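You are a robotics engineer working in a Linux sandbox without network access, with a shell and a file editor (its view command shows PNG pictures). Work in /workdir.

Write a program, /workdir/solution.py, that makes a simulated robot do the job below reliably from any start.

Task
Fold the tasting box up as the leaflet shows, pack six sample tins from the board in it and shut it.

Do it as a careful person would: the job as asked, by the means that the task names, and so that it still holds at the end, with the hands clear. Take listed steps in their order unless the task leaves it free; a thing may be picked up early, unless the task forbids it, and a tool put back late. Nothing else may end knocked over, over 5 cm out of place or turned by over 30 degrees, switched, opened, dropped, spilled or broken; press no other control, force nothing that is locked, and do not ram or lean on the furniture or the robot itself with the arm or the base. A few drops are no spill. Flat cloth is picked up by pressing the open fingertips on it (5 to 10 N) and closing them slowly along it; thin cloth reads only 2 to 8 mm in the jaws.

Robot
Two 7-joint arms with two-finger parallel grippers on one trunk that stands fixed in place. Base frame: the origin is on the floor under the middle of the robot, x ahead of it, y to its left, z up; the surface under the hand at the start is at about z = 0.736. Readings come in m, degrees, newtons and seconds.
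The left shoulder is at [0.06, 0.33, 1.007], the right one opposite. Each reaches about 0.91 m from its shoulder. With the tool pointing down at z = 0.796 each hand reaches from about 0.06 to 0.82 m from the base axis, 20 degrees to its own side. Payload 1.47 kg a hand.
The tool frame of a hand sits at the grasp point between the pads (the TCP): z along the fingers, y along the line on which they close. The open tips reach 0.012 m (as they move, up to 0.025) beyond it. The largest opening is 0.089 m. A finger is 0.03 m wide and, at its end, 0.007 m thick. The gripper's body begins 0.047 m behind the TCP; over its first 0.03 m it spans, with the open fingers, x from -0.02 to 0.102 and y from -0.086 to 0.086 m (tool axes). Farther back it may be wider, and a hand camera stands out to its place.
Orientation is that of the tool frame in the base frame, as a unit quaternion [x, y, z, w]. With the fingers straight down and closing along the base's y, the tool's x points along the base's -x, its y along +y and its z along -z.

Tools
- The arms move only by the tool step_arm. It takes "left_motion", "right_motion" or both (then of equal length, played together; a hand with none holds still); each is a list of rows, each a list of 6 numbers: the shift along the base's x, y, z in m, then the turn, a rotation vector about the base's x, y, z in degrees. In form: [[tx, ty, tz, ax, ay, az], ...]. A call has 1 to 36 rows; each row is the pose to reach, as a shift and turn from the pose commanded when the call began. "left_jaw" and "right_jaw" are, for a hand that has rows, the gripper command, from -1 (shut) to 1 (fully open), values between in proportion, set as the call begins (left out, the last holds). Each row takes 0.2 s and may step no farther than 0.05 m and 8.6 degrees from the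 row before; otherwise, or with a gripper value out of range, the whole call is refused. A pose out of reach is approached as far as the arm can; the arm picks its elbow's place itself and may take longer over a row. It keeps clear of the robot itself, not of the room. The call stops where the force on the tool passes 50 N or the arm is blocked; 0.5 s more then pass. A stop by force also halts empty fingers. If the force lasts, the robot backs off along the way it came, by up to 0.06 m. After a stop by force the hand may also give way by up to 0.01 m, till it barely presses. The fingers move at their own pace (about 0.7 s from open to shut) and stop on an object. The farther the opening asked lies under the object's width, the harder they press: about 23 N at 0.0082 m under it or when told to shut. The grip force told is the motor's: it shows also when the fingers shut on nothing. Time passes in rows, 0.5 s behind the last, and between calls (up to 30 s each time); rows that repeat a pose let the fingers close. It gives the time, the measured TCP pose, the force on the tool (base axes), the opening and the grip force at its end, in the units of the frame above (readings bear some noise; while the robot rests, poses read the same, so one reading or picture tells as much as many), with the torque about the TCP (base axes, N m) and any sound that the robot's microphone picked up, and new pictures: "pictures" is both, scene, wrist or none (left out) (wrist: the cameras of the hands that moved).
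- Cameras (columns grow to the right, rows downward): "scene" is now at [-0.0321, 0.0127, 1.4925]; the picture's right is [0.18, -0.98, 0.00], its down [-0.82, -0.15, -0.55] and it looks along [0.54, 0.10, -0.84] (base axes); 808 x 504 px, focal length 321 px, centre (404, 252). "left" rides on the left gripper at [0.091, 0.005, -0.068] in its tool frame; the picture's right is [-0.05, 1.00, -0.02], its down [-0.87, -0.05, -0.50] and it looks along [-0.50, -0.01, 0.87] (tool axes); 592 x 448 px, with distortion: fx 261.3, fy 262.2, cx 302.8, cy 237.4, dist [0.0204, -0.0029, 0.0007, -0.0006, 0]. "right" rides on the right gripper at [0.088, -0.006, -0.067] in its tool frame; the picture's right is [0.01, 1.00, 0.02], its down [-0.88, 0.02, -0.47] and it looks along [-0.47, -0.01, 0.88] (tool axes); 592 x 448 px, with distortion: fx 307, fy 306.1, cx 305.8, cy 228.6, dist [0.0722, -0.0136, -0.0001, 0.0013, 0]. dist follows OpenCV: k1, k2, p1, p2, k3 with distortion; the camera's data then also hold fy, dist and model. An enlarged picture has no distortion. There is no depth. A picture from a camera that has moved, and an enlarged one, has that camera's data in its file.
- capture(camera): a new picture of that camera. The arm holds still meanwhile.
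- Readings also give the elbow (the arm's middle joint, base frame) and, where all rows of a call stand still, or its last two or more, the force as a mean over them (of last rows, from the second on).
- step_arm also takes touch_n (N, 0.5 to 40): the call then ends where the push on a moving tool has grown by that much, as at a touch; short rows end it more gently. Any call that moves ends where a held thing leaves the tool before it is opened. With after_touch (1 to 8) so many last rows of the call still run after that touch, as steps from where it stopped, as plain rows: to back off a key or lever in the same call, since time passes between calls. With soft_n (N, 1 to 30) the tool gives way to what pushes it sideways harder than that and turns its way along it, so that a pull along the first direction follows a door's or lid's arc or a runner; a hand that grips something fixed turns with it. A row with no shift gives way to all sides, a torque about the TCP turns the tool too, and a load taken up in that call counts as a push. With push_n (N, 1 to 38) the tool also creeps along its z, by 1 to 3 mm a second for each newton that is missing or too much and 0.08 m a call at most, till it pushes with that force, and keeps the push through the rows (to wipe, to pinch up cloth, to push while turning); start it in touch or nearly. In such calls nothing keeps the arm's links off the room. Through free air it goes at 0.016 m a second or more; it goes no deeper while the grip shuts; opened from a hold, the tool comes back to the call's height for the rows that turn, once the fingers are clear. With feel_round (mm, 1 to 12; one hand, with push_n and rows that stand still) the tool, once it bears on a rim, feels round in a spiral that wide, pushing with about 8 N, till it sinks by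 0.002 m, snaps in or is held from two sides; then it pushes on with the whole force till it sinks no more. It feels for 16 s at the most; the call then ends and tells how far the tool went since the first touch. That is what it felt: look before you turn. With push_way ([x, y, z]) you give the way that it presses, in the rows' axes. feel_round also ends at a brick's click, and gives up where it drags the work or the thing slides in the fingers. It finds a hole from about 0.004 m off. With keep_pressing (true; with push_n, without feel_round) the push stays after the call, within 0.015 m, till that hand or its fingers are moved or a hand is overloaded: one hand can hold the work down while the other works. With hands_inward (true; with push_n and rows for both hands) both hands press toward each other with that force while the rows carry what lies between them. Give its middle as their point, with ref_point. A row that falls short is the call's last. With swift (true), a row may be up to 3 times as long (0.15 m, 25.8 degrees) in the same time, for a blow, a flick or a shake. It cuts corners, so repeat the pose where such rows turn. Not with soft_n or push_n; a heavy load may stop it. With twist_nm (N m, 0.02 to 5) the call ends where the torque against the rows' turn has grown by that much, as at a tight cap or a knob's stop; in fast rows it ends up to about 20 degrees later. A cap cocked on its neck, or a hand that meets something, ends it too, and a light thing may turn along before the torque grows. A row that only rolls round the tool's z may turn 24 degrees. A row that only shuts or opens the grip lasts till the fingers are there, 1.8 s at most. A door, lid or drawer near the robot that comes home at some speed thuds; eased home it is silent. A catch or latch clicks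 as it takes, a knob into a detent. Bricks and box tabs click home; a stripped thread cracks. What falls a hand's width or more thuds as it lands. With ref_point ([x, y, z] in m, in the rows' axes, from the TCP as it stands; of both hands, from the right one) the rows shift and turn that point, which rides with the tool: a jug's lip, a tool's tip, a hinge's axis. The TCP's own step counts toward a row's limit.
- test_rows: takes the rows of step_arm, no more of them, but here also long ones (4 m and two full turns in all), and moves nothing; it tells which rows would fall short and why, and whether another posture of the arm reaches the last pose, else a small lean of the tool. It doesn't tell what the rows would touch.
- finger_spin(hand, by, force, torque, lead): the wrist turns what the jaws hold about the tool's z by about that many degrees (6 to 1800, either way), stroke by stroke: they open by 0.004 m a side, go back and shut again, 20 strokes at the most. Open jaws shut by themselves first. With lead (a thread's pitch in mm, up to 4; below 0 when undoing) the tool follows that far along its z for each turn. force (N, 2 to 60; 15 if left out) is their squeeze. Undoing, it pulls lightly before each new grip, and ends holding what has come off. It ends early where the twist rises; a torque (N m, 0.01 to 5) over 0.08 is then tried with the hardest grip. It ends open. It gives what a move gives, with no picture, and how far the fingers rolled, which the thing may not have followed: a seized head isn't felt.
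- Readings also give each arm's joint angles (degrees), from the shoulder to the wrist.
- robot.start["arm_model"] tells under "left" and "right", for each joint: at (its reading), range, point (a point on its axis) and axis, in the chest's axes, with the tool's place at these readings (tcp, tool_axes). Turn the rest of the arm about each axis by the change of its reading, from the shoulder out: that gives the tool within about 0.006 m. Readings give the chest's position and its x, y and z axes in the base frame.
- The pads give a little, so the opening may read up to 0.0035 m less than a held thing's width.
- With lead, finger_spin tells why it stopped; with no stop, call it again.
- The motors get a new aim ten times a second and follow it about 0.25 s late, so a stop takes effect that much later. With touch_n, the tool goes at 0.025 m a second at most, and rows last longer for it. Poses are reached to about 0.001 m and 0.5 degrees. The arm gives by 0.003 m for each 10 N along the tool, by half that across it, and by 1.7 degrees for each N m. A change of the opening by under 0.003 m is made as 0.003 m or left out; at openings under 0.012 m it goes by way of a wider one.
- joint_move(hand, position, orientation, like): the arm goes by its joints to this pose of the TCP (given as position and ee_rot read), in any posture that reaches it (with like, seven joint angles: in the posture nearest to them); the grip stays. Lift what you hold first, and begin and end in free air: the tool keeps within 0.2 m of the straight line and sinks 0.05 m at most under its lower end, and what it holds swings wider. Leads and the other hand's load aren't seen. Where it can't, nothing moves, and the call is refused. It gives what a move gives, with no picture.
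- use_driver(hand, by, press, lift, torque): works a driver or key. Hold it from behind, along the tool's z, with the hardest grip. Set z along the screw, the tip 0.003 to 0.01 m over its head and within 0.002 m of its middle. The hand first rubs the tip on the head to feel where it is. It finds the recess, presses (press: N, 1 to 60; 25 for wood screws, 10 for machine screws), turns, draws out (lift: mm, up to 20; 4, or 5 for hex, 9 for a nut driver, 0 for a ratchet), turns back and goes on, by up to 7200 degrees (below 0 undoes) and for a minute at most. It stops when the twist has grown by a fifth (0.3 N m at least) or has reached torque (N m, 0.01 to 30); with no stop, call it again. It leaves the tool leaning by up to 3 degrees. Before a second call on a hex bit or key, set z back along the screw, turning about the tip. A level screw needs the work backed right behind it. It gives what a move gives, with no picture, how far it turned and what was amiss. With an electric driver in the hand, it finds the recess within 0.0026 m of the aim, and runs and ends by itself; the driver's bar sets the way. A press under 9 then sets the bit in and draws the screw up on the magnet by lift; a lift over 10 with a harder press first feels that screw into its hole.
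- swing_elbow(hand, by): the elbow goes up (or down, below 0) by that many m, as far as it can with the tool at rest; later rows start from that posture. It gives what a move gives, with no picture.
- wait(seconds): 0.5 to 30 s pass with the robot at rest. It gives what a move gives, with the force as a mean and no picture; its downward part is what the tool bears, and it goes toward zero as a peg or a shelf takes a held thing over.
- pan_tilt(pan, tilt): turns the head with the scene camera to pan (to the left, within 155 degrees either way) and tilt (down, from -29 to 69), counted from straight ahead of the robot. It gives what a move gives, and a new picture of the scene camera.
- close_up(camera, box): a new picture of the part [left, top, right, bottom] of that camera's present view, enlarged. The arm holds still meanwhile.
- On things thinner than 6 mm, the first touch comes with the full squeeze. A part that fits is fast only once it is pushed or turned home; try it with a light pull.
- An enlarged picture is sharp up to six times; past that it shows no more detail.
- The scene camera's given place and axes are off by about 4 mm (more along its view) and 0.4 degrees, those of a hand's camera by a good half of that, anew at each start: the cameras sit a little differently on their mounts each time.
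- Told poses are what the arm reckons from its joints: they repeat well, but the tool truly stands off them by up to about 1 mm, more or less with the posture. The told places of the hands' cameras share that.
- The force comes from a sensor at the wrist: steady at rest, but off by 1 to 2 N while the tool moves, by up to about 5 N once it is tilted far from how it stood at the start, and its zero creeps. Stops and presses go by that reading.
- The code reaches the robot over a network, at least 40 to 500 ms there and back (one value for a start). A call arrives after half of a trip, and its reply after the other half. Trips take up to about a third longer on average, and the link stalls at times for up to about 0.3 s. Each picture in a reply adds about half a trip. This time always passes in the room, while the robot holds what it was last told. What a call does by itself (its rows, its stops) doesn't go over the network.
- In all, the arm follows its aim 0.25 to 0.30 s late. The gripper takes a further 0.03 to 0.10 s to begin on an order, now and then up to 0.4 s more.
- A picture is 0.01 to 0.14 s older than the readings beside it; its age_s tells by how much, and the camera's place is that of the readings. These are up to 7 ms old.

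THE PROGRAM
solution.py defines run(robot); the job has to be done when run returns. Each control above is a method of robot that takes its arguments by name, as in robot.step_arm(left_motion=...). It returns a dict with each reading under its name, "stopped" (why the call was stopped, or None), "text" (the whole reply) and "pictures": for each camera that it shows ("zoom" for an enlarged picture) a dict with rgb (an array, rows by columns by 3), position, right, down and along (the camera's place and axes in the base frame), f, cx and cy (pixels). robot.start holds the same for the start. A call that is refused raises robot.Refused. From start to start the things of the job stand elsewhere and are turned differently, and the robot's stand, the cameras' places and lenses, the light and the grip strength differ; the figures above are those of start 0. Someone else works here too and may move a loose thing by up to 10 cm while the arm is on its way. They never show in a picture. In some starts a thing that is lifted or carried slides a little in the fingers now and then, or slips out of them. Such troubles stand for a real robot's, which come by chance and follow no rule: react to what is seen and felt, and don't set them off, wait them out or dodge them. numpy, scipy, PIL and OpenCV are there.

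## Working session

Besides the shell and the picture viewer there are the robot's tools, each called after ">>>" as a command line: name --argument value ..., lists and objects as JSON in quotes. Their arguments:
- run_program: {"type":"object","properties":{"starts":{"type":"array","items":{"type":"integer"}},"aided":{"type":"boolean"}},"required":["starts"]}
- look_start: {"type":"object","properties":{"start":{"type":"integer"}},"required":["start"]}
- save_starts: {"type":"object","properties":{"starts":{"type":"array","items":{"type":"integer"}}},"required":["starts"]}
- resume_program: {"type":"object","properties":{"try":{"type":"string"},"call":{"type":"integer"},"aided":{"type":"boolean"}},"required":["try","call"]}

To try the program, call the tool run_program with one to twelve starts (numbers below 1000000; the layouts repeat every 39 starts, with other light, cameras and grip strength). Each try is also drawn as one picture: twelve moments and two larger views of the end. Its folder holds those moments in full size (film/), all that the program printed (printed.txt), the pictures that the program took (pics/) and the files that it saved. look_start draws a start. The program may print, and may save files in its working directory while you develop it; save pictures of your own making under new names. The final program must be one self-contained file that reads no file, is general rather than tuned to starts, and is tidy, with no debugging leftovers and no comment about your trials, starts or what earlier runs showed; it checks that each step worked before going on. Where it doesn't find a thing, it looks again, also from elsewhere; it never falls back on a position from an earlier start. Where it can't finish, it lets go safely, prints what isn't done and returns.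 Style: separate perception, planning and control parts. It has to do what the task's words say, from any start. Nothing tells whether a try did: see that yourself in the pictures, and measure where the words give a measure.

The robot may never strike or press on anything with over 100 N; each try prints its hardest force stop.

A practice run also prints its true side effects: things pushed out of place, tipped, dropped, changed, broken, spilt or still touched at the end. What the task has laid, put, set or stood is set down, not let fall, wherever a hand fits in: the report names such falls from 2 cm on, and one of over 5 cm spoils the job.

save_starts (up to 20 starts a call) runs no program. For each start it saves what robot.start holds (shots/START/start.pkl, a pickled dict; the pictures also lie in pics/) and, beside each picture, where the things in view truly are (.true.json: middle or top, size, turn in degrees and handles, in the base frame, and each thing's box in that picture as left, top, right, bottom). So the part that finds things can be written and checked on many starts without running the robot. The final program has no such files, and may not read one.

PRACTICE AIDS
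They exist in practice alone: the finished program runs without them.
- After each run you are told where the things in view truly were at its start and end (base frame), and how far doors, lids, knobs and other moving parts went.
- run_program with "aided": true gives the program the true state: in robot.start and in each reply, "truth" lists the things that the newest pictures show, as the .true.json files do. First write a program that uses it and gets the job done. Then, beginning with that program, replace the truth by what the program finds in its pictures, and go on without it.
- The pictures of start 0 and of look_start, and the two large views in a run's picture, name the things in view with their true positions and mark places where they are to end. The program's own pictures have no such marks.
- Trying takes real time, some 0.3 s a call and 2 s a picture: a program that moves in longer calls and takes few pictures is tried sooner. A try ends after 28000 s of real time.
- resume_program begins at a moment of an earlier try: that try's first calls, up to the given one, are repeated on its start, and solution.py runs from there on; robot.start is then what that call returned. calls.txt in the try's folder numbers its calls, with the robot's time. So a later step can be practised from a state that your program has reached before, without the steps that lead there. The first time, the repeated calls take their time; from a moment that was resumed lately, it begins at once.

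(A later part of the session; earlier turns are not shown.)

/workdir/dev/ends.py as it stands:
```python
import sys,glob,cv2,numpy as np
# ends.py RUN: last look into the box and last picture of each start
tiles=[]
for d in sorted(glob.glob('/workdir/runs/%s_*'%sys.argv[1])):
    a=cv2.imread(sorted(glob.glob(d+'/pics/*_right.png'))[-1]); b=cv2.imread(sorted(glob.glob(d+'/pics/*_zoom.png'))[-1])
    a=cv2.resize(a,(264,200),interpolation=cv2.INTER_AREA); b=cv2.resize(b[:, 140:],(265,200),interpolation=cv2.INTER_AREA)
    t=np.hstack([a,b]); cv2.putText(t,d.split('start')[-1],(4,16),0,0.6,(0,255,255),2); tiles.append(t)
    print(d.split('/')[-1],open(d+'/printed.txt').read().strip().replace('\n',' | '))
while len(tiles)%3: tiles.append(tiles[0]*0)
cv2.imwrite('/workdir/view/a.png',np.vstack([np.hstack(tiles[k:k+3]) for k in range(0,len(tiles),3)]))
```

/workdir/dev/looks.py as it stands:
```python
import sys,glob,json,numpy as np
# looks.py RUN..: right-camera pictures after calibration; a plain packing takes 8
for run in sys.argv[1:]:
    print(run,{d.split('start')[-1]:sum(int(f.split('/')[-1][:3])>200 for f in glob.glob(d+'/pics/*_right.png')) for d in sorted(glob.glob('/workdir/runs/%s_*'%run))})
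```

```bash
cd /workdir && ls runs | head -8; ls runs/001_start0/pics 2>/dev/null | head -20; ls runs/002_start0/pics 2>/dev/null | head -20; cp solution.py bak/final_091.py; cat dev/build.sh
```

```text
002_start1
004_start2
005_start2
006_start2
007_start2
008_start2
009_start2
010_start2
#!/bin/bash
# build.sh [last step] [retry 0/1] [run dir, first step]   |  build.sh final
cd /workdir; cat src/a_geometry.py src/b_perception.py src/c_planning.py src/c_ways.py src/d_control.py src/e_job.py > solution.py; cp solution.py dev/full.py
if [ "$1" != final ]; then
  st="(0,None)"; [ -n "$3" ] && st=$(grep "^([0-9]*, ($4," runs/$3/states.txt | tail -1) && echo "resume $(ls -d runs/$3) at call $(echo $st | cut -d, -f1 | tr -d '(')"
  echo -e "\n\nLAST=${1:-99}; RETRY=${2:-0}; FIRST,STATE=$st" >> solution.py; cat dev/spy.py >> solution.py
fi
cp solution.py bak/$(date +%d_%H%M%S).py; python3 -m py_compile solution.py || echo SYNTAX ERROR; date
```

>>> run_program --starts '[152,153,154,155,156,157,158,159,160,161,162,163]'

```text
start 152: the program ran to its end; ended at 688 s after 383 calls; force stops 0; side effects: none; picture: runs/092_start152/film.png
truly, at the start (base frame, m): tasting box middle [0.515, 0.165, 0.743], turned -25.0 degrees; sample tin middle [0.557, -0.157, 0.763], turned -45.0 degrees; tasting box inside top [0.516, 0.167, 0.745], turned -25.0 degrees; sample tin middle [0.418, -0.187, 0.763], turned -180.0 degrees; sample tin middle [0.37, -0.101, 0.763], turned 66.0 degrees; sample tin middle [0.49, -0.18, 0.763], turned 47.0 degrees; sample tin middle [0.455, -0.132, 0.763], turned -175.0 degrees; sample tin middle [0.529, -0.076, 0.763], turned -123.0 degrees; tasting box front wall middle [0.475, 0.081, 0.743], turned to -0.0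 degrees (shut 90.0, open 0.0); tasting box wall top middle [0.463, 0.056, 0.743], turned to -0.0 degrees (shut 90.0, open 0.0); tasting box left front ear middle [0.375, 0.127, 0.743], turned to -0.0 degrees (shut 90.0, open 0.0); tasting box inner wall middle [0.452, 0.032, 0.743], turned to 0.0 degrees (shut 90.0, open 0.0); tasting box left side middle [0.415, 0.213, 0.743], turned to 0.0 degrees (shut 90.0, open 0.0); board middle [0.47, -0.143, 0.747], turned -79.0 degrees; tasting box right front ear middle [0.574, 0.032, 0.743], turned to -0.0 degrees (shut 90.0, open 0.0); tasting box back wall middle [0.555, 0.25, 0.743], turned to -0.0 degrees (shut 90.0, open 0.0)
truly, at the end (base frame, m): tasting box middle [0.48, 0.129, 0.743], turned -4.0 degrees; sample tin middle [0.534, 0.153, 0.755], turned -123.0 degrees; tasting box inside top [0.48, 0.131, 0.745], turned -4.0 degrees; sample tin middle [0.431, 0.162, 0.755], turned 66.0 degrees; sample tin middle [0.485, 0.158, 0.755], turned -144.0 degrees; sample tin middle [0.531, 0.101, 0.755], turned -52.0 degrees; sample tin middle [0.429, 0.109, 0.755], turned 46.0 degrees; sample tin middle [0.481, 0.106, 0.755], turned -179.0 degrees; cone burr middle [0.608, -0.508, 0.756], turned -105.0 degrees; burr spring middle [0.516, -0.494, 0.748], turned -37.0 degrees; copper hopper middle [0.715, -0.454, 0.759], turned -79.0 degrees; napkin middle [0.452, 0.675, 0.761], its own corners [[0.452, 0.672, 0.742], [0.497, 0.593, 0.757], [0.52, 0.655, 0.742], [0.368, 0.784, 0.773]], 25% lying open; ring burr middle [0.477, -0.569, 0.751], turned -46.0 degrees; board middle [0.47, -0.143, 0.747], turned -79.0 degrees; tasting box back wall middle [0.485, 0.199, 0.768], turned to 87.3 degrees (shut 90.0, open 0.0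); tasting box right back ear middle [0.545, 0.19, 0.768], turned to 89.4 degrees (shut 90.0, open 0.0)
truly, parts that move: tasting box front wall turns from 90 (shut) to 0 (open) degrees: -0 at the start, -0 to 90.7 on the way, 89.4 at the end; tasting box wall top turns from 90 (shut) to 0 (open) degrees: -0 at the start, -0 to 98.1 on the way, 90.7 at the end; tasting box left front ear turns from 90 (shut) to 0 (open) degrees: -0 at the start, -74.9 to 91.6 on the way, 89.6 at the end; tasting box inner wall turns from 90 (shut) to 0 (open) degrees: 0 at the start, 0 to 109.7 on the way, 88.4 at the end; tasting box left side turns from 90 (shut) to 0 (open) degrees: 0 at the start, 0 to 159.8 on the way, 90 at the end; tasting box right front ear turns from 90 (shut) to 0 (open) degrees: -0 at the start, -75 to 91.5 on the way, 89.6 at the end; tasting box back wall turns from 90 (shut) to 0 (open) degrees: -0 at the start, -0.1 to 90.5 on the way, 87.3 at the end; tasting box lid flap turns from 90 (shut) to 0 (open) degrees: 0 at the start, 0 to 138.3 on the way, 87.2 at the end
The box is folded, packed and shut.

start 153: the program ran to its end; ended at 777 s after 463 calls; force stops 1, the hardest at 50 N; side effects: none; picture: runs/092_start153/film.png
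truly, at the start (base frame, m): tasting box middle [0.556, 0.15, 0.747], turned 36.0 degrees; sample tin middle [0.608, -0.077, 0.766], turned 172.0 degrees; tasting box inside top [0.555, 0.151, 0.748], turned 36.0 degrees; sample tin middle [0.447, -0.124, 0.766], turned 41.0 degrees; sample tin middle [0.465, -0.177, 0.766], turned 19.0 degrees; sample tin middle [0.513, -0.109, 0.766], turned -53.0 degrees; sample tin middle [0.598, -0.172, 0.766], turned -127.0 degrees; sample tin middle [0.537, -0.168, 0.766], turned 160.0 degrees; tasting box left back ear middle [0.412, 0.159, 0.747], turned to 0.0 degrees (shut 90.0, open 0.0); tasting box back wall middle [0.501, 0.225, 0.747], turned to -0.0 degrees (shut 90.0, open 0.0); tasting box left lid wing middle [0.366, 0.239, 0.747], turned to 0.0 degrees (shut 90.0, open 0.0); tasting box left side middle [0.467, 0.084, 0.747], turned to 0.0 degrees (shut 90.0, open 0.0); tasting box lid middle [0.449, 0.296, 0.747], turned to -0.0 degrees (shut 90.0, open 0.0); board middle [0.53, -0.143, 0.75], turned -83.0 degrees; burr spring middle [0.483, -0.452, 0.751], turned -114.0 degrees; tasting box left front ear middle [0.524, 0.008, 0.747], turned to -0.0 degrees (shut 90.0, open 0.0)
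truly, at the end (base frame, m): tasting box middle [0.53, 0.067, 0.747], turned -4.0 degrees; sample tin middle [0.585, 0.09, 0.758], turned 175.0 degrees; tasting box inside top [0.53, 0.069, 0.748], turned -4.0 degrees; sample tin middle [0.479, 0.1, 0.758], turned -63.0 degrees; sample tin middle [0.532, 0.096, 0.758], turned 41.0 degrees; sample tin middle [0.579, 0.038, 0.758], turned -136.0 degrees; sample tin middle [0.477, 0.047, 0.758], turned 160.0 degrees; sample tin middle [0.53, 0.042, 0.758], turned 20.0 degrees; burr spring middle [0.483, -0.452, 0.751], turned -114.0 degrees; napkin middle [0.641, 0.651, 0.764], its own corners [[0.64, 0.648, 0.746], [0.671, 0.563, 0.76], [0.704, 0.62, 0.746], [0.577, 0.773, 0.776]], 25% lying open; cone burr middle [0.625, -0.525, 0.758], turned -50.0 degrees; ring burr middle [0.533, -0.559, 0.754], turned -124.0 degrees; copper hopper middle [0.739, -0.555, 0.763], turned -119.0 degrees; board middle [0.53, -0.143, 0.75], turned -83.0 degrees
truly, parts that move: tasting box left back ear turns from 90 (shut) to 0 (open) degrees: 0 at the start, -74.4 to 90 on the way, 89.4 at the end; tasting box back wall turns from 90 (shut) to 0 (open) degrees: -0 at the start, -0.1 to 90.5 on the way, 87.3 at the end; tasting box left lid wing turns from 90 (shut) to 0 (open) degrees: 0 at the start, 0 to 158.6 on the way, 91.4 at the end; tasting box left side turns from 90 (shut) to 0 (open) degrees: 0 at the start, 0 to 159.7 on the way, 89.4 at the end; tasting box lid turns from 90 (shut) to 0 (open) degrees: -0 at the start, -0 to 92.5 on the way, 92.1 at the end; tasting box left front ear turns from 90 (shut) to 0 (open) degrees: -0 at the start, -74.4 to 94.4 on the way, 89.6 at the end; tasting box right lid wing turns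 from 90 (shut) to 0 (open) degrees: 0 at the start, -0.2 to 159.4 on the way, 91.5 at the end; tasting box lid flap turns from 90 (shut) to 0 (open) degrees: 0 at the start, 0 to 139.1 on the way, 87.4 at the end
the right hand was stopped: stopped in row 2 (left hand): the force on the tool passed its limit at 50 N (the readings are from after the stop); the commanded pose is now the measured one; trying again
The box is folded, packed and shut.

start 154: the program ran to its end; ended at 675 s after 397 calls; force stops 0; side effects: none; picture: runs/092_start154/film.png
truly, at the start (base frame, m): tasting box middle [0.464, 0.178, 0.738], turned -116.0 degrees; sample tin middle [0.457, -0.127, 0.757], turned -41.0 degrees; tasting box inside top [0.466, 0.177, 0.74], turned -116.0 degrees; sample tin middle [0.532, -0.125, 0.757], turned 28.0 degrees; sample tin middle [0.549, -0.176, 0.757], turned -127.0 degrees; sample tin middle [0.623, -0.183, 0.757], turned -97.0 degrees; sample tin middle [0.482, -0.243, 0.757], turned 25.0 degrees; sample tin middle [0.569, -0.079, 0.757], turned -97.0 degrees; tasting box right side middle [0.415, 0.079, 0.738], turned to 0.0 degrees (shut 90.0, open 0.0); tasting box right back ear middle [0.498, 0.038, 0.738], turned to 0.0 degrees (shut 90.0, open 0.0); tasting box back wall middle [0.548, 0.136, 0.738], turned to -0.0 degrees (shut 90.0, open 0.0); tasting box right front ear middle [0.33, 0.121, 0.738], turned to -0.0 degrees (shut 90.0, open 0.0); board middle [0.539, -0.15, 0.742], turned -66.0 degrees; tasting box front wall middle [0.381, 0.219, 0.738], turned to -0.0 degrees (shut 90.0, open 0.0); tasting box wall top middle [0.356, 0.232, 0.738], turned to -0.0 degrees (shut 90.0, open 0.0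); tasting box right lid wing middle [0.585, 0.006, 0.738], turned to 0.0 degrees (shut 90.0, open 0.0)
truly, at the end (base frame, m): tasting box middle [0.462, 0.142, 0.738], turned -18.0 degrees; sample tin middle [0.519, 0.155, 0.75], turned -178.0 degrees; tasting box inside top [0.462, 0.144, 0.74], turned -18.0 degrees; sample tin middle [0.423, 0.186, 0.75], turned 16.0 degrees; sample tin middle [0.47, 0.172, 0.75], turned -54.0 degrees; burr spring middle [0.657, -0.491, 0.742], turned -35.0 degrees; ring burr middle [0.587, -0.537, 0.746], turned -123.0 degrees; napkin middle [0.395, 0.672, 0.756], its own corners [[0.395, 0.67, 0.737], [0.451, 0.598, 0.752], [0.465, 0.663, 0.737], [0.296, 0.769, 0.768]], 25% lying open; cone burr middle [0.751, -0.533, 0.751], turned -50.0 degrees; board middle [0.539, -0.15, 0.742], turned -66.0 degrees; copper hopper middle [0.843, -0.448, 0.754], turned -30.0 degrees; tasting box back wall middle [0.483, 0.209, 0.762], turned to 87.3 degrees (shut 90.0, open 0.0); tasting box left back ear middle [0.425, 0.223, 0.762], turned to 89.4 degrees (shut 90.0, open 0.0); tasting box right back ear middle [0.539, 0.187, 0.762], turned to 89.4 degrees (shut 90.0, open 0.0)
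truly, parts that move: tasting box right side turns from 90 (shut) to 0 (open) degrees: 0 at the start, 0 to 159.5 on the way, 89.6 at the end; tasting box right back ear turns from 90 (shut) to 0 (open) degrees: 0 at the start, -73.9 to 90 on the way, 89.4 at the end; tasting box back wall turns from 90 (shut) to 0 (open) degrees: -0 at the start, -0.1 to 90.5 on the way, 87.3 at the end; tasting box right front ear turns from 90 (shut) to 0 (open) degrees: -0 at the start, -73.9 to 94.4 on the way, 89.6 at the end; tasting box front wall turns from 90 (shut) to 0 (open) degrees: -0 at the start, -0 to 90.7 on the way, 89.4 at the end; tasting box wall top turns from 90 (shut) to 0 (open) degrees: -0 at the start, -0 to 96.5 on the way, 92.2 at the end; tasting box right lid wing turns from 90 (shut) to 0 (open) degrees: 0 at the start, 0 to 158.4 on the way, 89.9 at the end; tasting box left front ear turns from 90 (shut) to 0 (open) degrees: -0 at the start, -74.2 to 94.4 on the way, 89.6 at the end
The box is folded, packed and shut.

start 155: the program ran to its end; ended at 709 s after 389 calls; force stops 0; side effects: none; picture: runs/092_start155/film.png
truly, at the start (base frame, m): tasting box middle [0.429, 0.091, 0.741], turned -34.0 degrees; sample tin middle [0.36, -0.221, 0.76], turned 139.0 degrees; tasting box inside top [0.43, 0.093, 0.742], turned -34.0 degrees; sample tin middle [0.542, -0.15, 0.76], turned 146.0 degrees; sample tin middle [0.468, -0.214, 0.76], turned 28.0 degrees; sample tin middle [0.527, -0.208, 0.76], turned 122.0 degrees; sample tin middle [0.443, -0.145, 0.76], turned -66.0 degrees; sample tin middle [0.387, -0.154, 0.76], turned 62.0 degrees; tasting box back wall middle [0.482, 0.169, 0.741], turned to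 -0.0 degrees (shut 90.0, open 0.0); tasting box right side middle [0.52, 0.029, 0.741], turned to 0.0 degrees (shut 90.0, open 0.0); tasting box front wall middle [0.376, 0.014, 0.741], turned to -0.0 degrees (shut 90.0, open 0.0); tasting box right back ear middle [0.573, 0.106, 0.741], turned to 0.0 degrees (shut 90.0, open 0.0); tasting box left side middle [0.338, 0.154, 0.741], turned to 0.0 degrees (shut 90.0, open 0.0); tasting box wall top middle [0.361, -0.008, 0.741], turned to -0.0 degrees (shut 90.0, open 0.0); tasting box right front ear middle [0.467, -0.049, 0.741], turned to -0.0 degrees (shut 90.0, open 0.0); tasting box left back ear middle [0.39, 0.23, 0.741], turned to 0.0 degrees (shut 90.0, open 0.0)
truly, at the end (base frame, m): tasting box middle [0.463, 0.147, 0.741], turned -10.0 degrees; sample tin middle [0.518, 0.166, 0.753], turned 161.0 degrees; tasting box inside top [0.463, 0.149, 0.742], turned -10.0 degrees; sample tin middle [0.417, 0.185, 0.753], turned -100.0 degrees; sample tin middle [0.47, 0.175, 0.753], turned 57.0 degrees; sample tin middle [0.51, 0.115, 0.753], turned 88.0 degrees; sample tin middle [0.41, 0.132, 0.753], turned 24.0 degrees; sample tin middle [0.46, 0.123, 0.753], turned 134.0 degrees; napkin middle [0.399, 0.616, 0.758], its own corners [[0.399, 0.614, 0.74], [0.446, 0.535, 0.755], [0.468, 0.598, 0.74], [0.314, 0.725, 0.77]], 25% lying open; cone burr middle [0.614, -0.566, 0.753], turned -104.0 degrees; ring burr middle [0.547, -0.591, 0.749], turned -102.0 degrees; burr spring middle [0.473, -0.571, 0.745], turned -136.0 degrees; board middle [0.449, -0.188, 0.744], turned -94.0 degrees; copper hopper middle [0.684, -0.6, 0.758], turned -100.0 degrees; tasting box back wall middle [0.474, 0.216, 0.765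], turned to 87.4 degrees (shut 90.0, open 0.0); tasting box right back ear middle [0.532, 0.202, 0.765], turned to 89.4 degrees (shut 90.0, open 0.0)
truly, parts that move: tasting box back wall turns from 90 (shut) to 0 (open) degrees: -0 at the start, -0.1 to 90.5 on the way, 87.4 at the end; tasting box right side turns from 90 (shut) to 0 (open) degrees: 0 at the start, 0 to 159.7 on the way, 89.6 at the end; tasting box front wall turns from 90 (shut) to 0 (open) degrees: -0 at the start, -0 to 90.6 on the way, 89.4 at the end; tasting box right back ear turns from 90 (shut) to 0 (open) degrees: 0 at the start, -74.4 to 90 on the way, 89.4 at the end; tasting box left side turns from 90 (shut) to 0 (open) degrees: 0 at the start, 0 to 159.7 on the way, 89.6 at the end; tasting box wall top turns from 90 (shut) to 0 (open) degrees: -0 at the start, -0.1 to 97.2 on the way, 92.4 at the end; tasting box right front ear turns from 90 (shut) to 0 (open) degrees: -0 at the start, -74.5 to 93.3 on the way, 89.6 at the end; tasting box left back ear turns from 90 (shut) to 0 (open) degrees: 0 at the start, -74.2 to 90 on the way, 89.4 at the end
The box is folded, packed and shut.

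start 156: the program ran to its end; ended at 669 s after 418 calls; force stops 0; side effects: none; picture: runs/092_start156/film.png
truly, at the start (base frame, m): tasting box middle [0.488, 0.217, 0.738], turned -104.0 degrees; sample tin middle [0.476, -0.179, 0.757], turned -33.0 degrees; tasting box inside top [0.49, 0.217, 0.739], turned -104.0 degrees; sample tin middle [0.411, -0.06, 0.757], turned -138.0 degrees; sample tin middle [0.551, -0.178, 0.757], turned -73.0 degrees; sample tin middle [0.408, -0.14, 0.757], turned 45.0 degrees; sample tin middle [0.555, -0.107, 0.757], turned -127.0 degrees; sample tin middle [0.465, -0.077, 0.757], turned -89.0 degrees; tasting box front wall middle [0.397, 0.24, 0.738], turned to -0.0 degrees (shut 90.0, open 0.0); tasting box left side middle [0.515, 0.325, 0.738], turned to 0.0 degrees (shut 90.0, open 0.0); tasting box wall top middle [0.371, 0.247, 0.738], turned to -0.0 degrees (shut 90.0, open 0.0); tasting box left front ear middle [0.423, 0.348, 0.738], turned to -0.0 degrees (shut 90.0, open 0.0); tasting box back wall middle [0.578, 0.195, 0.738], turned to -0.0 degrees (shut 90.0, open 0.0); tasting box inner wall middle [0.345, 0.253, 0.738], turned to 0.0 degrees (shut 90.0, open 0.0); tasting box right side middle [0.461, 0.11, 0.738], turned to 0.0 degrees (shut 90.0, open 0.0); tasting box left back ear middle [0.605, 0.302, 0.738], turned to 0.0 degrees (shut 90.0, open 0.0)
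truly, at the end (base frame, m): tasting box middle [0.484, 0.129, 0.738], turned -4.0 degrees; sample tin middle [0.435, 0.163, 0.75], turned -106.0 degrees; tasting box inside top [0.484, 0.131, 0.739], turned -4.0 degrees; sample tin middle [0.536, 0.155, 0.75], turned -139.0 degrees; sample tin middle [0.485, 0.161, 0.75], turned -126.0 degrees; sample tin middle [0.534, 0.1, 0.75], turned 45.0 degrees; sample tin middle [0.43, 0.111, 0.75], turned -72.0 degrees; sample tin middle [0.482, 0.105, 0.75], turned -31.0 degrees; burr spring middle [0.631, -0.409, 0.742], turned -61.0 degrees; cone burr middle [0.684, -0.42, 0.75], turned -61.0 degrees; ring burr middle [0.593, -0.515, 0.746], turned -107.0 degrees; napkin middle [0.426, 0.717, 0.756], its own corners [[0.426, 0.715, 0.737], [0.477, 0.64, 0.752], [0.495, 0.703, 0.737], [0.334, 0.821, 0.767]], 25% lying open; copper hopper middle [0.767, -0.501, 0.755], turned -86.0 degrees; board middle [0.478, -0.122, 0.741], turned -93.0 degrees; tasting box back wall middle [0.489, 0.199, 0.762], turned to 87.4 degrees (shut 90.0, open 0.0); tasting box right back ear middle [0.549, 0.19, 0.762], turned to 89.4 degrees (shut 90.0, open 0.0)
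truly, parts that move: tasting box front wall turns from 90 (shut) to 0 (open) degrees: -0 at the start, -0 to 90.6 on the way, 89.4 at the end; tasting box left side turns from 90 (shut) to 0 (open) degrees: 0 at the start, 0 to 159.5 on the way, 89.6 at the end; tasting box wall top turns from 90 (shut) to 0 (open) degrees: -0 at the start, -0 to 98 on the way, 91.9 at the end; tasting box left front ear turns from 90 (shut) to 0 (open) degrees: -0 at the start, -73.7 to 93.4 on the way, 89.6 at the end; tasting box back wall turns from 90 (shut) to 0 (open) degrees: -0 at the start, -0.1 to 90.5 on the way, 87.4 at the end; tasting box inner wall turns from 90 (shut) to 0 (open) degrees: 0 at the start, 0 to 108.8 on the way, 87.3 at the end; tasting box right side turns from 90 (shut) to 0 (open) degrees: 0 at the start, -0.1 to 160 on the way, 89.5 at the end; tasting box left back ear turns from 90 (shut) to 0 (open) degrees: 0 at the start, -73.7 to 90 on the way, 89.4 at the end
The box is folded, packed and shut.

start 157: the program ran to its end; ended at 782 s after 400 calls; force stops 0; side effects: none; picture: runs/092_start157/film.png
truly, at the start (base frame, m): tasting box middle [0.438, 0.179, 0.737], turned -18.0 degrees; sample tin middle [0.522, -0.04, 0.756], turned 11.0 degrees; tasting box inside top [0.439, 0.181, 0.739], turned -18.0 degrees; sample tin middle [0.447, -0.032, 0.756], turned 165.0 degrees; sample tin middle [0.396, -0.06, 0.756], turned -138.0 degrees; sample tin middle [0.572, -0.11, 0.756], turned 70.0 degrees; sample tin middle [0.488, -0.145, 0.756], turned -100.0 degrees; sample tin middle [0.408, -0.134, 0.756], turned 54.0 degrees; tasting box back wall middle [0.467, 0.268, 0.737], turned to -0.0 degrees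 (shut 90.0, open 0.0); tasting box right back ear middle [0.572, 0.233, 0.737], turned to 0.0 degrees (shut 90.0, open 0.0); tasting box right side middle [0.544, 0.145, 0.737], turned to 0.0 degrees (shut 90.0, open 0.0); tasting box lid middle [0.494, 0.352, 0.737], turned to 0.0 degrees (shut 90.0, open 0.0); tasting box right lid wing middle [0.59, 0.324, 0.737], turned to 0.0 degrees (shut 90.0, open 0.0); tasting box left back ear middle [0.362, 0.301, 0.737], turned to 0.0 degrees (shut 90.0, open 0.0); tasting box left side middle [0.333, 0.213, 0.737], turned to 0.0 degrees (shut 90.0, open 0.0); tasting box front wall middle [0.41, 0.09, 0.737], turned to -0.0 degrees (shut 90.0, open 0.0)
truly, at the end (base frame, m): tasting box middle [0.427, 0.128, 0.737], turned -4.0 degrees; sample tin middle [0.48, 0.154, 0.749], turned 116.0 degrees; tasting box inside top [0.427, 0.13, 0.739], turned -4.0 degrees; sample tin middle [0.378, 0.162, 0.749], turned 12.0 degrees; sample tin middle [0.429, 0.158, 0.749], turned -137.0 degrees; sample tin middle [0.375, 0.107, 0.749], turned 55.0 degrees; sample tin middle [0.426, 0.104, 0.749], turned -99.0 degrees; burr spring middle [0.606, -0.389, 0.742], turned -139.0 degrees; cone burr middle [0.651, -0.439, 0.749], turned -43.0 degrees; ring burr middle [0.644, -0.499, 0.745], turned -53.0 degrees; copper hopper middle [0.799, -0.444, 0.755], turned -121.0 degrees; napkin middle [0.328, 0.711, 0.755], its own corners [[0.328, 0.709, 0.736], [0.385, 0.637, 0.751], [0.398, 0.702, 0.736], [0.229, 0.807, 0.766]], 25% lying open; board middle [0.477, -0.093, 0.741], turned -77.0 degrees; tasting box right back ear middle [0.491, 0.19, 0.761], turned to 89.4 degrees (shut 90.0, open 0.0); tasting box back wall middle [0.432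, 0.198, 0.761], turned to 87.3 degrees (shut 90.0, open 0.0)
truly, parts that move: tasting box back wall turns from 90 (shut) to 0 (open) degrees: -0 at the start, -0.1 to 90.5 on the way, 87.3 at the end; tasting box right back ear turns from 90 (shut) to 0 (open) degrees: 0 at the start, -76.1 to 90 on the way, 89.4 at the end; tasting box right side turns from 90 (shut) to 0 (open) degrees: 0 at the start, 0 to 160.2 on the way, 89.5 at the end; tasting box lid turns from 90 (shut) to 0 (open) degrees: 0 at the start, 0 to 92.5 on the way, 92.3 at the end; tasting box right lid wing turns from 90 (shut) to 0 (open) degrees: 0 at the start, 0 to 159.2 on the way, 92.7 at the end; tasting box left back ear turns from 90 (shut) to 0 (open) degrees: 0 at the start, -74.8 to 90 on the way, 89.4 at the end; tasting box left side turns from 90 (shut) to 0 (open) degrees: 0 at the start, 0 to 159.8 on the way, 89.6 at the end; tasting box front wall turns from 90 (shut) to 0 (open) degrees: -0 at the start, -0 to 90.6 on the way, 89.4 at the end
The box is folded, packed and shut.

start 158: the program ran to its end; ended at 707 s after 409 calls; force stops 0; side effects: none; picture: runs/092_start158/film.png
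truly, at the start (base frame, m): tasting box middle [0.552, 0.159, 0.744], turned -97.0 degrees; sample tin middle [0.529, -0.057, 0.764], turned -16.0 degrees; tasting box inside top [0.553, 0.159, 0.745], turned -97.0 degrees; sample tin middle [0.676, -0.095, 0.764], turned 92.0 degrees; sample tin middle [0.515, -0.132, 0.764], turned 132.0 degrees; sample tin middle [0.585, -0.087, 0.764], turned -33.0 degrees; sample tin middle [0.674, -0.169, 0.764], turned -41.0 degrees; sample tin middle [0.607, -0.154, 0.764], turned -102.0 degrees; board middle [0.599, -0.129, 0.747], turned -102.0 degrees; tasting box inner wall middle [0.405, 0.177, 0.744], turned to 0.0 degrees (shut 90.0, open 0.0); tasting box right front ear middle [0.444, 0.061, 0.744], turned to -0.0 degrees (shut 90.0, open 0.0); tasting box wall top middle [0.432, 0.174, 0.744], turned to -0.0 degrees (shut 90.0, open 0.0); tasting box right side middle [0.538, 0.049, 0.744], turned to 0.0 degrees (shut 90.0, open 0.0); tasting box front wall middle [0.459, 0.17, 0.744], turned to -0.0 degrees (shut 90.0, open 0.0); burr spring middle [0.599, -0.421, 0.748], turned -118.0 degrees; tasting box right back ear middle [0.63, 0.038, 0.744], turned to 0.0 degrees (shut 90.0, open 0.0)
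truly, at the end (base frame, m): tasting box middle [0.501, 0.109, 0.744], turned -3.0 degrees; sample tin middle [0.554, 0.135, 0.756], turned -14.0 degrees; tasting box inside top [0.501, 0.111, 0.745], turned -3.0 degrees; sample tin middle [0.451, 0.141, 0.756], turned -31.0 degrees; sample tin middle [0.504, 0.139, 0.756], turned 93.0 degrees; sample tin middle [0.553, 0.079, 0.756], turned 133.0 degrees; burr spring middle [0.599, -0.421, 0.748], turned -118.0 degrees; napkin middle [0.532, 0.687, 0.761], its own corners [[0.532, 0.685, 0.743], [0.579, 0.607, 0.757], [0.6, 0.669, 0.743], [0.446, 0.795, 0.773]], 25% lying open; ring burr middle [0.629, -0.54, 0.752], turned -108.0 degrees; cone burr middle [0.7, -0.538, 0.755], turned -120.0 degrees; board middle [0.599, -0.129, 0.747], turned -102.0 degrees; copper hopper middle [0.805, -0.545, 0.759], turned -119.0 degrees; tasting box back wall middle [0.505, 0.179, 0.768], turned to 87.4 degrees (shut 90.0, open 0.0); tasting box right back ear middle [0.564, 0.172, 0.768], turned to 89.4 degrees (shut 90.0, open 0.0); tasting box left back ear middle [0.445, 0.178, 0.768], turned to 89.4 degrees (shut 90.0, open 0.0)
truly, parts that move: tasting box inner wall turns from 90 (shut) to 0 (open) degrees: 0 at the start, 0 to 109.8 on the way, 88.2 at the end; tasting box right front ear turns from 90 (shut) to 0 (open) degrees: -0 at the start, -75.4 to 94.1 on the way, 89.6 at the end; tasting box wall top turns from 90 (shut) to 0 (open) degrees: -0 at the start, -0 to 96.4 on the way, 90.9 at the end; tasting box right side turns from 90 (shut) to 0 (open) degrees: 0 at the start, 0 to 160 on the way, 89.9 at the end; tasting box front wall turns from 90 (shut) to 0 (open) degrees: -0 at the start, -0 to 90.7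 on the way, 89.4 at the end; tasting box right back ear turns from 90 (shut) to 0 (open) degrees: 0 at the start, -75.3 to 90 on the way, 89.4 at the end; tasting box left front ear turns from 90 (shut) to 0 (open) degrees: -0 at the start, -75.3 to 94 on the way, 89.6 at the end; tasting box left side turns from 90 (shut) to 0 (open) degrees: 0 at the start, 0 to 160 on the way, 89.3 at the end
The box is folded, packed and shut.

start 159: the program ran to its end; ended at 647 s after 406 calls; force stops 0; side effects: none; picture: runs/092_start159/film.png
truly, at the start (base frame, m): tasting box middle [0.473, 0.099, 0.736], turned -62.0 degrees; sample tin middle [0.435, -0.302, 0.755], turned 166.0 degrees; tasting box inside top [0.475, 0.1, 0.738], turned -62.0 degrees; sample tin middle [0.544, -0.258, 0.755], turned 176.0 degrees; sample tin middle [0.45, -0.206, 0.755], turned -122.0 degrees; sample tin middle [0.497, -0.195, 0.755], turned 42.0 degrees; sample tin middle [0.567, -0.199, 0.755], turned -144.0 degrees; sample tin middle [0.62, -0.25, 0.755], turned 50.0 degrees; board middle [0.524, -0.235, 0.739], turned -77.0 degrees; burr spring middle [0.507, -0.537, 0.74], turned -41.0 degrees; tasting box right front ear middle [0.441, -0.043, 0.736], turned to -0.0 degrees (shut 90.0, open 0.0); tasting box right side middle [0.525, 0.002, 0.736], turned to 0.0 degrees (shut 90.0, open 0.0); tasting box front wall middle [0.391, 0.056, 0.736], turned to -0.0 degrees (shut 90.0, open 0.0); tasting box wall top middle [0.367, 0.043, 0.736], turned to -0.0 degrees (shut 90.0, open 0.0); tasting box inner wall middle [0.343, 0.03, 0.736], turned to -0.0 degrees (shut 90.0, open 0.0); tasting box right back ear middle [0.607, 0.045, 0.736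], turned to 0.0 degrees (shut 90.0, open 0.0)
truly, at the end (base frame, m): tasting box middle [0.493, 0.135, 0.736], turned -16.0 degrees; sample tin middle [0.55, 0.15, 0.748], turned 124.0 degrees; tasting box inside top [0.493, 0.137, 0.738], turned -16.0 degrees; sample tin middle [0.45, 0.178, 0.748], turned -18.0 degrees; sample tin middle [0.501, 0.164, 0.748], turned 79.0 degrees; sample tin middle [0.535, 0.097, 0.748], turned -133.0 degrees; sample tin middle [0.437, 0.126, 0.748], turned 164.0 degrees; napkin middle [0.511, 0.57, 0.754], its own corners [[0.511, 0.568, 0.735], [0.551, 0.486, 0.75], [0.578, 0.547, 0.735], [0.433, 0.685, 0.765]], 25% lying open; board middle [0.524, -0.235, 0.739], turned -77.0 degrees; burr spring middle [0.507, -0.537, 0.74], turned -41.0 degrees; ring burr middle [0.556, -0.638, 0.744], turned -61.0 degrees; tasting box left back ear middle [0.454, 0.215, 0.76], turned to 89.4 degrees (shut 90.0, open 0.0); tasting box back wall middle [0.513, 0.202, 0.76], turned to 87.3 degrees (shut 90.0, open 0.0); copper hopper middle [0.725, -0.66, 0.752], turned -114.0 degrees; cone burr middle [0.641, -0.689, 0.75], turned -102.0 degrees; tasting box right back ear middle [0.569, 0.181, 0.76], turned to 89.4 degrees (shut 90.0, open 0.0)
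truly, parts that move: tasting box right front ear turns from 90 (shut) to 0 (open) degrees: -0 at the start, -74.7 to 94.5 on the way, 89.6 at the end; tasting box right side turns from 90 (shut) to 0 (open) degrees: 0 at the start, 0 to 159.7 on the way, 89.4 at the end; tasting box front wall turns from 90 (shut) to 0 (open) degrees: -0 at the start, -0 to 90.7 on the way, 89.4 at the end; tasting box wall top turns from 90 (shut) to 0 (open) degrees: -0 at the start, -0.1 to 96.2 on the way, 91.2 at the end; tasting box inner wall turns from 90 (shut) to 0 (open) degrees: -0 at the start, -0 to 109.8 on the way, 87.9 at the end; tasting box right back ear turns from 90 (shut) to 0 (open) degrees: 0 at the start, -74.6 to 90 on the way, 89.4 at the end; tasting box left lid wing turns from 90 (shut) to 0 (open) degrees: 0 at the start, 0 to 159.7 on the way, 90.9 at the end; tasting box left back ear turns from 90 (shut) to 0 (open) degrees: 0 at the start, -73.4 to 90 on the way, 89.4 at the end
The box is folded, packed and shut.

start 160: the program ran to its end; ended at 723 s after 421 calls; force stops 1, the hardest at 50 N; side effects: none; picture: runs/092_start160/film.png
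truly, at the start (base frame, m): tasting box middle [0.473, 0.15, 0.75], turned 50.0 degrees; sample tin middle [0.518, -0.18, 0.768], turned 18.0 degrees; tasting box inside top [0.471, 0.151, 0.752], turned 50.0 degrees; sample tin middle [0.43, -0.165, 0.768], turned -145.0 degrees; sample tin middle [0.504, -0.074, 0.768], turned -15.0 degrees; sample tin middle [0.409, -0.105, 0.768], turned -137.0 degrees; sample tin middle [0.356, -0.183, 0.768], turned 79.0 degrees; sample tin middle [0.345, -0.097, 0.768], turned -23.0 degrees; tasting box front wall middle [0.544, 0.09, 0.75], turned to -0.0 degrees (shut 90.0, open 0.0); tasting box wall top middle [0.565, 0.072, 0.75], turned to -0.0 degrees (shut 90.0, open 0.0); tasting box inner wall middle [0.586, 0.055, 0.75], turned to 0.0 degrees (shut 90.0, open 0.0); tasting box left front ear middle [0.475, 0.004, 0.75], turned to -0.0 degrees (shut 90.0, open 0.0); tasting box left side middle [0.402, 0.065, 0.75], turned to 0.0 degrees (shut 90.0, open 0.0); tasting box right front ear middle [0.616, 0.174, 0.75], turned to -0.0 degrees (shut 90.0, open 0.0); tasting box right side middle [0.543, 0.235, 0.75], turned to 0.0 degrees (shut 90.0, open 0.0); board middle [0.432, -0.145, 0.753], turned -81.0 degrees
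truly, at the end (base frame, m): tasting box middle [0.466, 0.13, 0.75], turned -4.0 degrees; sample tin middle [0.518, 0.157, 0.761], turned -15.0 degrees; tasting box inside top [0.466, 0.132, 0.752], turned -4.0 degrees; sample tin middle [0.416, 0.164, 0.761], turned -31.0 degrees; sample tin middle [0.468, 0.161, 0.761], turned -137.0 degrees; sample tin middle [0.515, 0.103, 0.761], turned -143.0 degrees; sample tin middle [0.412, 0.11, 0.761], turned 18.0 degrees; sample tin middle [0.465, 0.106, 0.761], turned 80.0 degrees; burr spring middle [0.505, -0.426, 0.755], turned -33.0 degrees; ring burr middle [0.507, -0.51, 0.758], turned -116.0 degrees; cone burr middle [0.654, -0.541, 0.762], turned -78.0 degrees; copper hopper middle [0.768, -0.476, 0.767], turned -126.0 degrees; napkin middle [0.336, 0.672, 0.768], its own corners [[0.336, 0.67, 0.749], [0.389, 0.596, 0.764], [0.405, 0.66, 0.749], [0.241, 0.772, 0.779]], 25% lying open; board middle [0.432, -0.145, 0.753], turned -81.0 degrees; tasting box back wall middle [0.471, 0.2, 0.774], turned to 87.3 degrees (shut 90.0, open 0.0); tasting box right back ear middle [0.531, 0.192, 0.774], turned to 89.4 degrees (shut 90.0, open 0.0)
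truly, parts that move: tasting box front wall turns from 90 (shut) to 0 (open) degrees: -0 at the start, -0 to 90.6 on the way, 89.4 at the end; tasting box wall top turns from 90 (shut) to 0 (open) degrees: -0 at the start, -0.1 to 98 on the way, 90 at the end; tasting box inner wall turns from 90 (shut) to 0 (open) degrees: 0 at the start, 0 to 109.5 on the way, 89.1 at the end; tasting box left front ear turns from 90 (shut) to 0 (open) degrees: -0 at the start, -74.8 to 92.3 on the way, 89.6 at the end; tasting box left side turns from 90 (shut) to 0 (open) degrees: 0 at the start, 0 to 159.9 on the way, 89.5 at the end; tasting box right front ear turns from 90 (shut) to 0 (open) degrees: -0 at the start, -75.4 to 92.2 on the way, 89.6 at the end; tasting box right side turns from 90 (shut) to 0 (open) degrees: 0 at the start, 0 to 160 on the way, 89.4 at the end; tasting box right lid wing turns from 90 (shut) to 0 (open) degrees: 0 at the start, 0 to 160.5 on the way, 92.1 at the end
the right hand was stopped: stopped in row 2 (left hand): the force on the tool passed its limit at 50 N (the readings are from after the stop); the commanded pose is now the measured one; trying again
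The box is folded, packed and shut.

start 161: the program ran to its end; ended at 625 s after 401 calls; force stops 0; side effects: none; picture: runs/092_start161/film.png
truly, at the start (base frame, m): tasting box middle [0.52, 0.067, 0.738], turned -28.0 degrees; sample tin middle [0.447, -0.179, 0.758], turned -130.0 degrees; tasting box inside top [0.521, 0.069, 0.74], turned -28.0 degrees; sample tin middle [0.389, -0.219, 0.758], turned 42.0 degrees; sample tin middle [0.555, -0.154, 0.758], turned -130.0 degrees; sample tin middle [0.463, -0.24, 0.758], turned 112.0 degrees; sample tin middle [0.385, -0.274, 0.758], turned -154.0 degrees; sample tin middle [0.549, -0.269, 0.758], turned 103.0 degrees; board middle [0.474, -0.22, 0.742], turned -82.0 degrees; burr spring middle [0.553, -0.582, 0.743], turned -116.0 degrees; ring burr middle [0.458, -0.601, 0.746], turned -105.0 degrees; tasting box left front ear middle [0.378, 0.036, 0.738], turned to -0.0 degrees (shut 90.0, open 0.0); tasting box front wall middle [0.476, -0.015, 0.738], turned to -0.0 degrees (shut 90.0, open 0.0); tasting box wall top middle [0.463, -0.039, 0.738], turned to -0.0 degrees (shut 90.0, open 0.0); tasting box left side middle [0.423, 0.12, 0.738], turned to 0.0 degrees (shut 90.0, open 0.0); tasting box inner wall middle [0.45, -0.063, 0.738], turned to 0.0 degrees (shut 90.0, open 0.0)
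truly, at the end (base frame, m): tasting box middle [0.485, 0.131, 0.738], turned -9.0 degrees; sample tin middle [0.539, 0.152, 0.751], turned -124.0 degrees; tasting box inside top [0.486, 0.132, 0.74], turned -9.0 degrees; sample tin middle [0.44, 0.168, 0.751], turned 165.0 degrees; sample tin middle [0.491, 0.161, 0.751], turned 57.0 degrees; sample tin middle [0.533, 0.098, 0.751], turned 108.0 degrees; napkin middle [0.481, 0.594, 0.756], its own corners [[0.481, 0.592, 0.737], [0.521, 0.51, 0.752], [0.548, 0.571, 0.737], [0.404, 0.709, 0.768]], 25% lying open; board middle [0.474, -0.22, 0.742], turned -82.0 degrees; burr spring middle [0.553, -0.582, 0.743], turned -116.0 degrees; ring burr middle [0.458, -0.601, 0.746], turned -105.0 degrees; copper hopper middle [0.702, -0.623, 0.754], turned -130.0 degrees; cone burr middle [0.574, -0.655, 0.751], turned -98.0 degrees; tasting box back wall middle [0.497, 0.2, 0.762], turned to 87.3 degrees (shut 90.0, open 0.0); tasting box left back ear middle [0.437, 0.206, 0.762], turned to 89.4 degrees (shut 90.0, open 0.0); tasting box right back ear middle [0.555, 0.186, 0.762], turned to 89.4 degrees (shut 90.0, open 0.0)
truly, parts that move: tasting box left front ear turns from 90 (shut) to 0 (open) degrees: -0 at the start, -74.9 to 92.3 on the way, 89.6 at the end; tasting box front wall turns from 90 (shut) to 0 (open) degrees: -0 at the start, -0 to 90.6 on the way, 89.4 at the end; tasting box wall top turns from 90 (shut) to 0 (open) degrees: -0 at the start, -0.1 to 97.9 on the way, 92.4 at the end; tasting box left side turns from 90 (shut) to 0 (open) degrees: 0 at the start, 0 to 159.9 on the way, 89.6 at the end; tasting box inner wall turns from 90 (shut) to 0 (open) degrees: 0 at the start, 0 to 108.9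 on the way, 86.8 at the end; tasting box left lid wing turns from 90 (shut) to 0 (open) degrees: 0 at the start, 0 to 159.9 on the way, 90.9 at the end; tasting box lid flap turns from 90 (shut) to 0 (open) degrees: 0 at the start, 0 to 140.4 on the way, 87.2 at the end; tasting box back wall turns from 90 (shut) to 0 (open) degrees: -0 at the start, -0.1 to 90.5 on the way, 87.3 at the end
The box is folded, packed and shut.

start 162: the program ran to its end; ended at 669 s after 419 calls; force stops 0; side effects: none; picture: runs/092_start162/film.png
truly, at the start (base frame, m): tasting box middle [0.576, 0.102, 0.736], turned 7.0 degrees; sample tin middle [0.648, -0.167, 0.754], turned -63.0 degrees; tasting box inside top [0.575, 0.104, 0.737], turned 7.0 degrees; sample tin middle [0.578, -0.153, 0.754], turned -27.0 degrees; sample tin middle [0.613, -0.233, 0.754], turned 52.0 degrees; sample tin middle [0.547, -0.2, 0.754], turned 114.0 degrees; sample tin middle [0.478, -0.098, 0.754], turned 118.0 degrees; sample tin middle [0.458, -0.165, 0.754], turned -96.0 degrees; board middle [0.551, -0.182, 0.739], turned -116.0 degrees; tasting box left side middle [0.466, 0.088, 0.736], turned to 0.0 degrees (shut 90.0, open 0.0); tasting box left front ear middle [0.478, -0.006, 0.736], turned to -0.0 degrees (shut 90.0, open 0.0); tasting box left back ear middle [0.454, 0.18, 0.736], turned to 0.0 degrees (shut 90.0, open 0.0); burr spring middle [0.571, -0.482, 0.74], turned -137.0 degrees; tasting box inner wall middle [0.594, -0.045, 0.736], turned to 0.0 degrees (shut 90.0, open 0.0); tasting box wall top middle [0.591, -0.018, 0.736], turned to -0.0 degrees (shut 90.0, open 0.0); tasting box left lid wing middle [0.453, 0.272, 0.736], turned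 to 0.0 degrees (shut 90.0, open 0.0)
truly, at the end (base frame, m): tasting box middle [0.525, 0.081, 0.736], turned -4.0 degrees; sample tin middle [0.578, 0.107, 0.747], turned 120.0 degrees; tasting box inside top [0.525, 0.083, 0.737], turned -4.0 degrees; sample tin middle [0.477, 0.113, 0.747], turned -106.0 degrees; sample tin middle [0.574, 0.053, 0.747], turned -95.0 degrees; sample tin middle [0.472, 0.06, 0.747], turned 114.0 degrees; sample tin middle [0.525, 0.055, 0.747], turned 52.0 degrees; burr spring middle [0.571, -0.482, 0.74], turned -137.0 degrees; napkin middle [0.611, 0.641, 0.753], its own corners [[0.611, 0.638, 0.735], [0.645, 0.554, 0.749], [0.676, 0.612, 0.735], [0.543, 0.761, 0.765]], 25% lying open; copper hopper middle [0.692, -0.511, 0.751], turned -150.0 degrees; ring burr middle [0.583, -0.548, 0.743], turned -106.0 degrees; board middle [0.551, -0.182, 0.739], turned -116.0 degrees; cone burr middle [0.642, -0.591, 0.749], turned -62.0 degrees
truly, parts that move: tasting box left side turns from 90 (shut) to 0 (open) degrees: 0 at the start, 0 to 160.1 on the way, 89.4 at the end; tasting box left front ear turns from 90 (shut) to 0 (open) degrees: -0 at the start, -75.5 to 94.4 on the way, 89.6 at the end; tasting box left back ear turns from 90 (shut) to 0 (open) degrees: 0 at the start, -75.5 to 90 on the way, 89.4 at the end; tasting box inner wall turns from 90 (shut) to 0 (open) degrees: 0 at the start, 0 to 109.8 on the way, 87.9 at the end; tasting box wall top turns from 90 (shut) to 0 (open) degrees: -0 at the start, -0.1 to 97.1 on the way, 91.2 at the end; tasting box left lid wing turns from 90 (shut) to 0 (open) degrees: 0 at the start, 0 to 158.3 on the way, 90.8 at the end; tasting box lid flap turns from 90 (shut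) to 0 (open) degrees: 0 at the start, 0 to 138.5 on the way, 87.2 at the end; tasting box lid turns from 90 (shut) to 0 (open) degrees: 0 at the start, 0 to 92.5 on the way, 92.4 at the end
The box is folded, packed and shut.

start 163: the program ran to its end; ended at 677 s after 382 calls; force stops 0; side effects: none; picture: runs/092_start163/film.png
truly, at the start (base frame, m): tasting box middle [0.524, 0.192, 0.734], turned -10.0 degrees; sample tin middle [0.61, -0.104, 0.753], turned -148.0 degrees; tasting box inside top [0.525, 0.194, 0.736], turned -10.0 degrees; sample tin middle [0.663, -0.102, 0.753], turned 0.0 degrees; sample tin middle [0.525, -0.162, 0.753], turned -3.0 degrees; sample tin middle [0.698, -0.185, 0.753], turned -9.0 degrees; sample tin middle [0.524, -0.218, 0.753], turned 156.0 degrees; sample tin middle [0.608, -0.203, 0.753], turned -172.0 degrees; tasting box left front ear middle [0.398, 0.119, 0.734], turned to -0.0 degrees (shut 90.0, open 0.0); tasting box front wall middle [0.507, 0.1, 0.734], turned to -0.0 degrees (shut 90.0, open 0.0); tasting box wall top middle [0.502, 0.073, 0.734], turned to -0.0 degrees (shut 90.0, open 0.0); tasting box inner wall middle [0.498, 0.047, 0.734], turned to 0.0 degrees (shut 90.0, open 0.0); tasting box left side middle [0.416, 0.212, 0.734], turned to 0.0 degrees (shut 90.0, open 0.0); tasting box right front ear middle [0.616, 0.079, 0.734], turned to -0.0 degrees (shut 90.0, open 0.0); board middle [0.615, -0.15, 0.738], turned -72.0 degrees; tasting box right side middle [0.633, 0.172, 0.734], turned to 0.0 degrees (shut 90.0, open 0.0)
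truly, at the end (base frame, m): tasting box middle [0.482, 0.128, 0.734], turned -4.0 degrees; sample tin middle [0.535, 0.152, 0.747], turned -29.0 degrees; tasting box inside top [0.482, 0.129, 0.736], turned -4.0 degrees; sample tin middle [0.432, 0.16, 0.747], turned -147.0 degrees; sample tin middle [0.483, 0.157, 0.747], turned 17.0 degrees; sample tin middle [0.532, 0.098, 0.747], turned -8.0 degrees; sample tin middle [0.428, 0.107, 0.747], turned -170.0 degrees; burr spring middle [0.686, -0.406, 0.739], turned -114.0 degrees; napkin middle [0.446, 0.667, 0.752], its own corners [[0.446, 0.665, 0.734], [0.505, 0.596, 0.748], [0.516, 0.661, 0.734], [0.343, 0.76, 0.764]], 25% lying open; ring burr middle [0.687, -0.501, 0.742], turned -118.0 degrees; board middle [0.615, -0.15, 0.738], turned -72.0 degrees; cone burr middle [0.823, -0.468, 0.746], turned -73.0 degrees; tasting box back wall middle [0.487, 0.198, 0.759], turned to 87.3 degrees (shut 90.0, open 0.0); tasting box right back ear middle [0.546, 0.189, 0.759], turned to 89.4 degrees (shut 90.0, open 0.0); copper hopper middle [0.894, -0.42, 0.752], turned -76.0 degrees; tasting box left back ear middle [0.427, 0.198, 0.758], turned to 89.4 degrees (shut 90.0, open 0.0)
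truly, parts that move: tasting box left front ear turns from 90 (shut) to 0 (open) degrees: -0 at the start, -74.1 to 93.8 on the way, 89.6 at the end; tasting box front wall turns from 90 (shut) to 0 (open) degrees: -0 at the start, -0 to 90.6 on the way, 89.4 at the end; tasting box wall top turns from 90 (shut) to 0 (open) degrees: -0 at the start, -0 to 98.2 on the way, 89.5 at the end; tasting box inner wall turns from 90 (shut) to 0 (open) degrees: 0 at the start, 0 to 109.3 on the way, 89.6 at the end; tasting box left side turns from 90 (shut) to 0 (open) degrees: 0 at the start, 0 to 159.6 on the way, 90.1 at the end; tasting box right front ear turns from 90 (shut) to 0 (open) degrees: -0 at the start, -74.8 to 93.8 on the way, 89.6 at the end; tasting box right side turns from 90 (shut) to 0 (open) degrees: 0 at the start, 0 to 159.7 on the way, 89.7 at the end; tasting box lid flap turns from 90 (shut) to 0 (open) degrees: 0 at the start, 0 to 139.5 on the way, 87.2 at the end
The box is folded, packed and shut.
```

```bash
cd /workdir
python3 dev/ends.py 092 && python3 dev/looks.py 092; ls runs/092_start153 runs/002_start1 runs/002_start1/pics; for s in 153 160; do grep -n -i "stop\|limit" runs/092_start$s/calls.txt | head; done; sed -n 1,5p runs/092_start153/calls.txt | cut -c1-250
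```

```text
092_start152 The box is folded, packed and shut.
092_start153 the right hand was stopped: stopped in row 2 (left hand): the force on the tool passed its limit at 50 N (the readings are from after the stop); the commanded pose is now the measured one; trying again | The box is folded, packed and shut.
092_start154 The box is folded, packed and shut.
092_start155 The box is folded, packed and shut.
092_start156 The box is folded, packed and shut.
092_start157 The box is folded, packed and shut.
092_start158 The box is folded, packed and shut.
092_start159 The box is folded, packed and shut.
092_start160 the right hand was stopped: stopped in row 2 (left hand): the force on the tool passed its limit at 50 N (the readings are from after the stop); the commanded pose is now the measured one; trying again | The box is folded, packed and shut.
092_start161 The box is folded, packed and shut.
092_start162 The box is folded, packed and shut.
092_start163 The box is folded, packed and shut.
092 {'152': 8, '153': 10, '154': 8, '155': 8, '156': 10, '157': 8, '158': 8, '159': 10, '160': 8, '161': 10, '162': 8, '163': 8}
runs/002_start1:
pics

runs/002_start1/pics:
000_left.json
000_left.png
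000_right.json
000_right.png
000_scene.json
000_scene.png

runs/092_start153:
calls.txt
film
film.png
pics
printed.txt
solution.py
1 2.8 s step_arm
2 5.4 s step_arm
3 7.8 s joint_move
4 9.1 s pan_tilt
5 9.3 s capture
```

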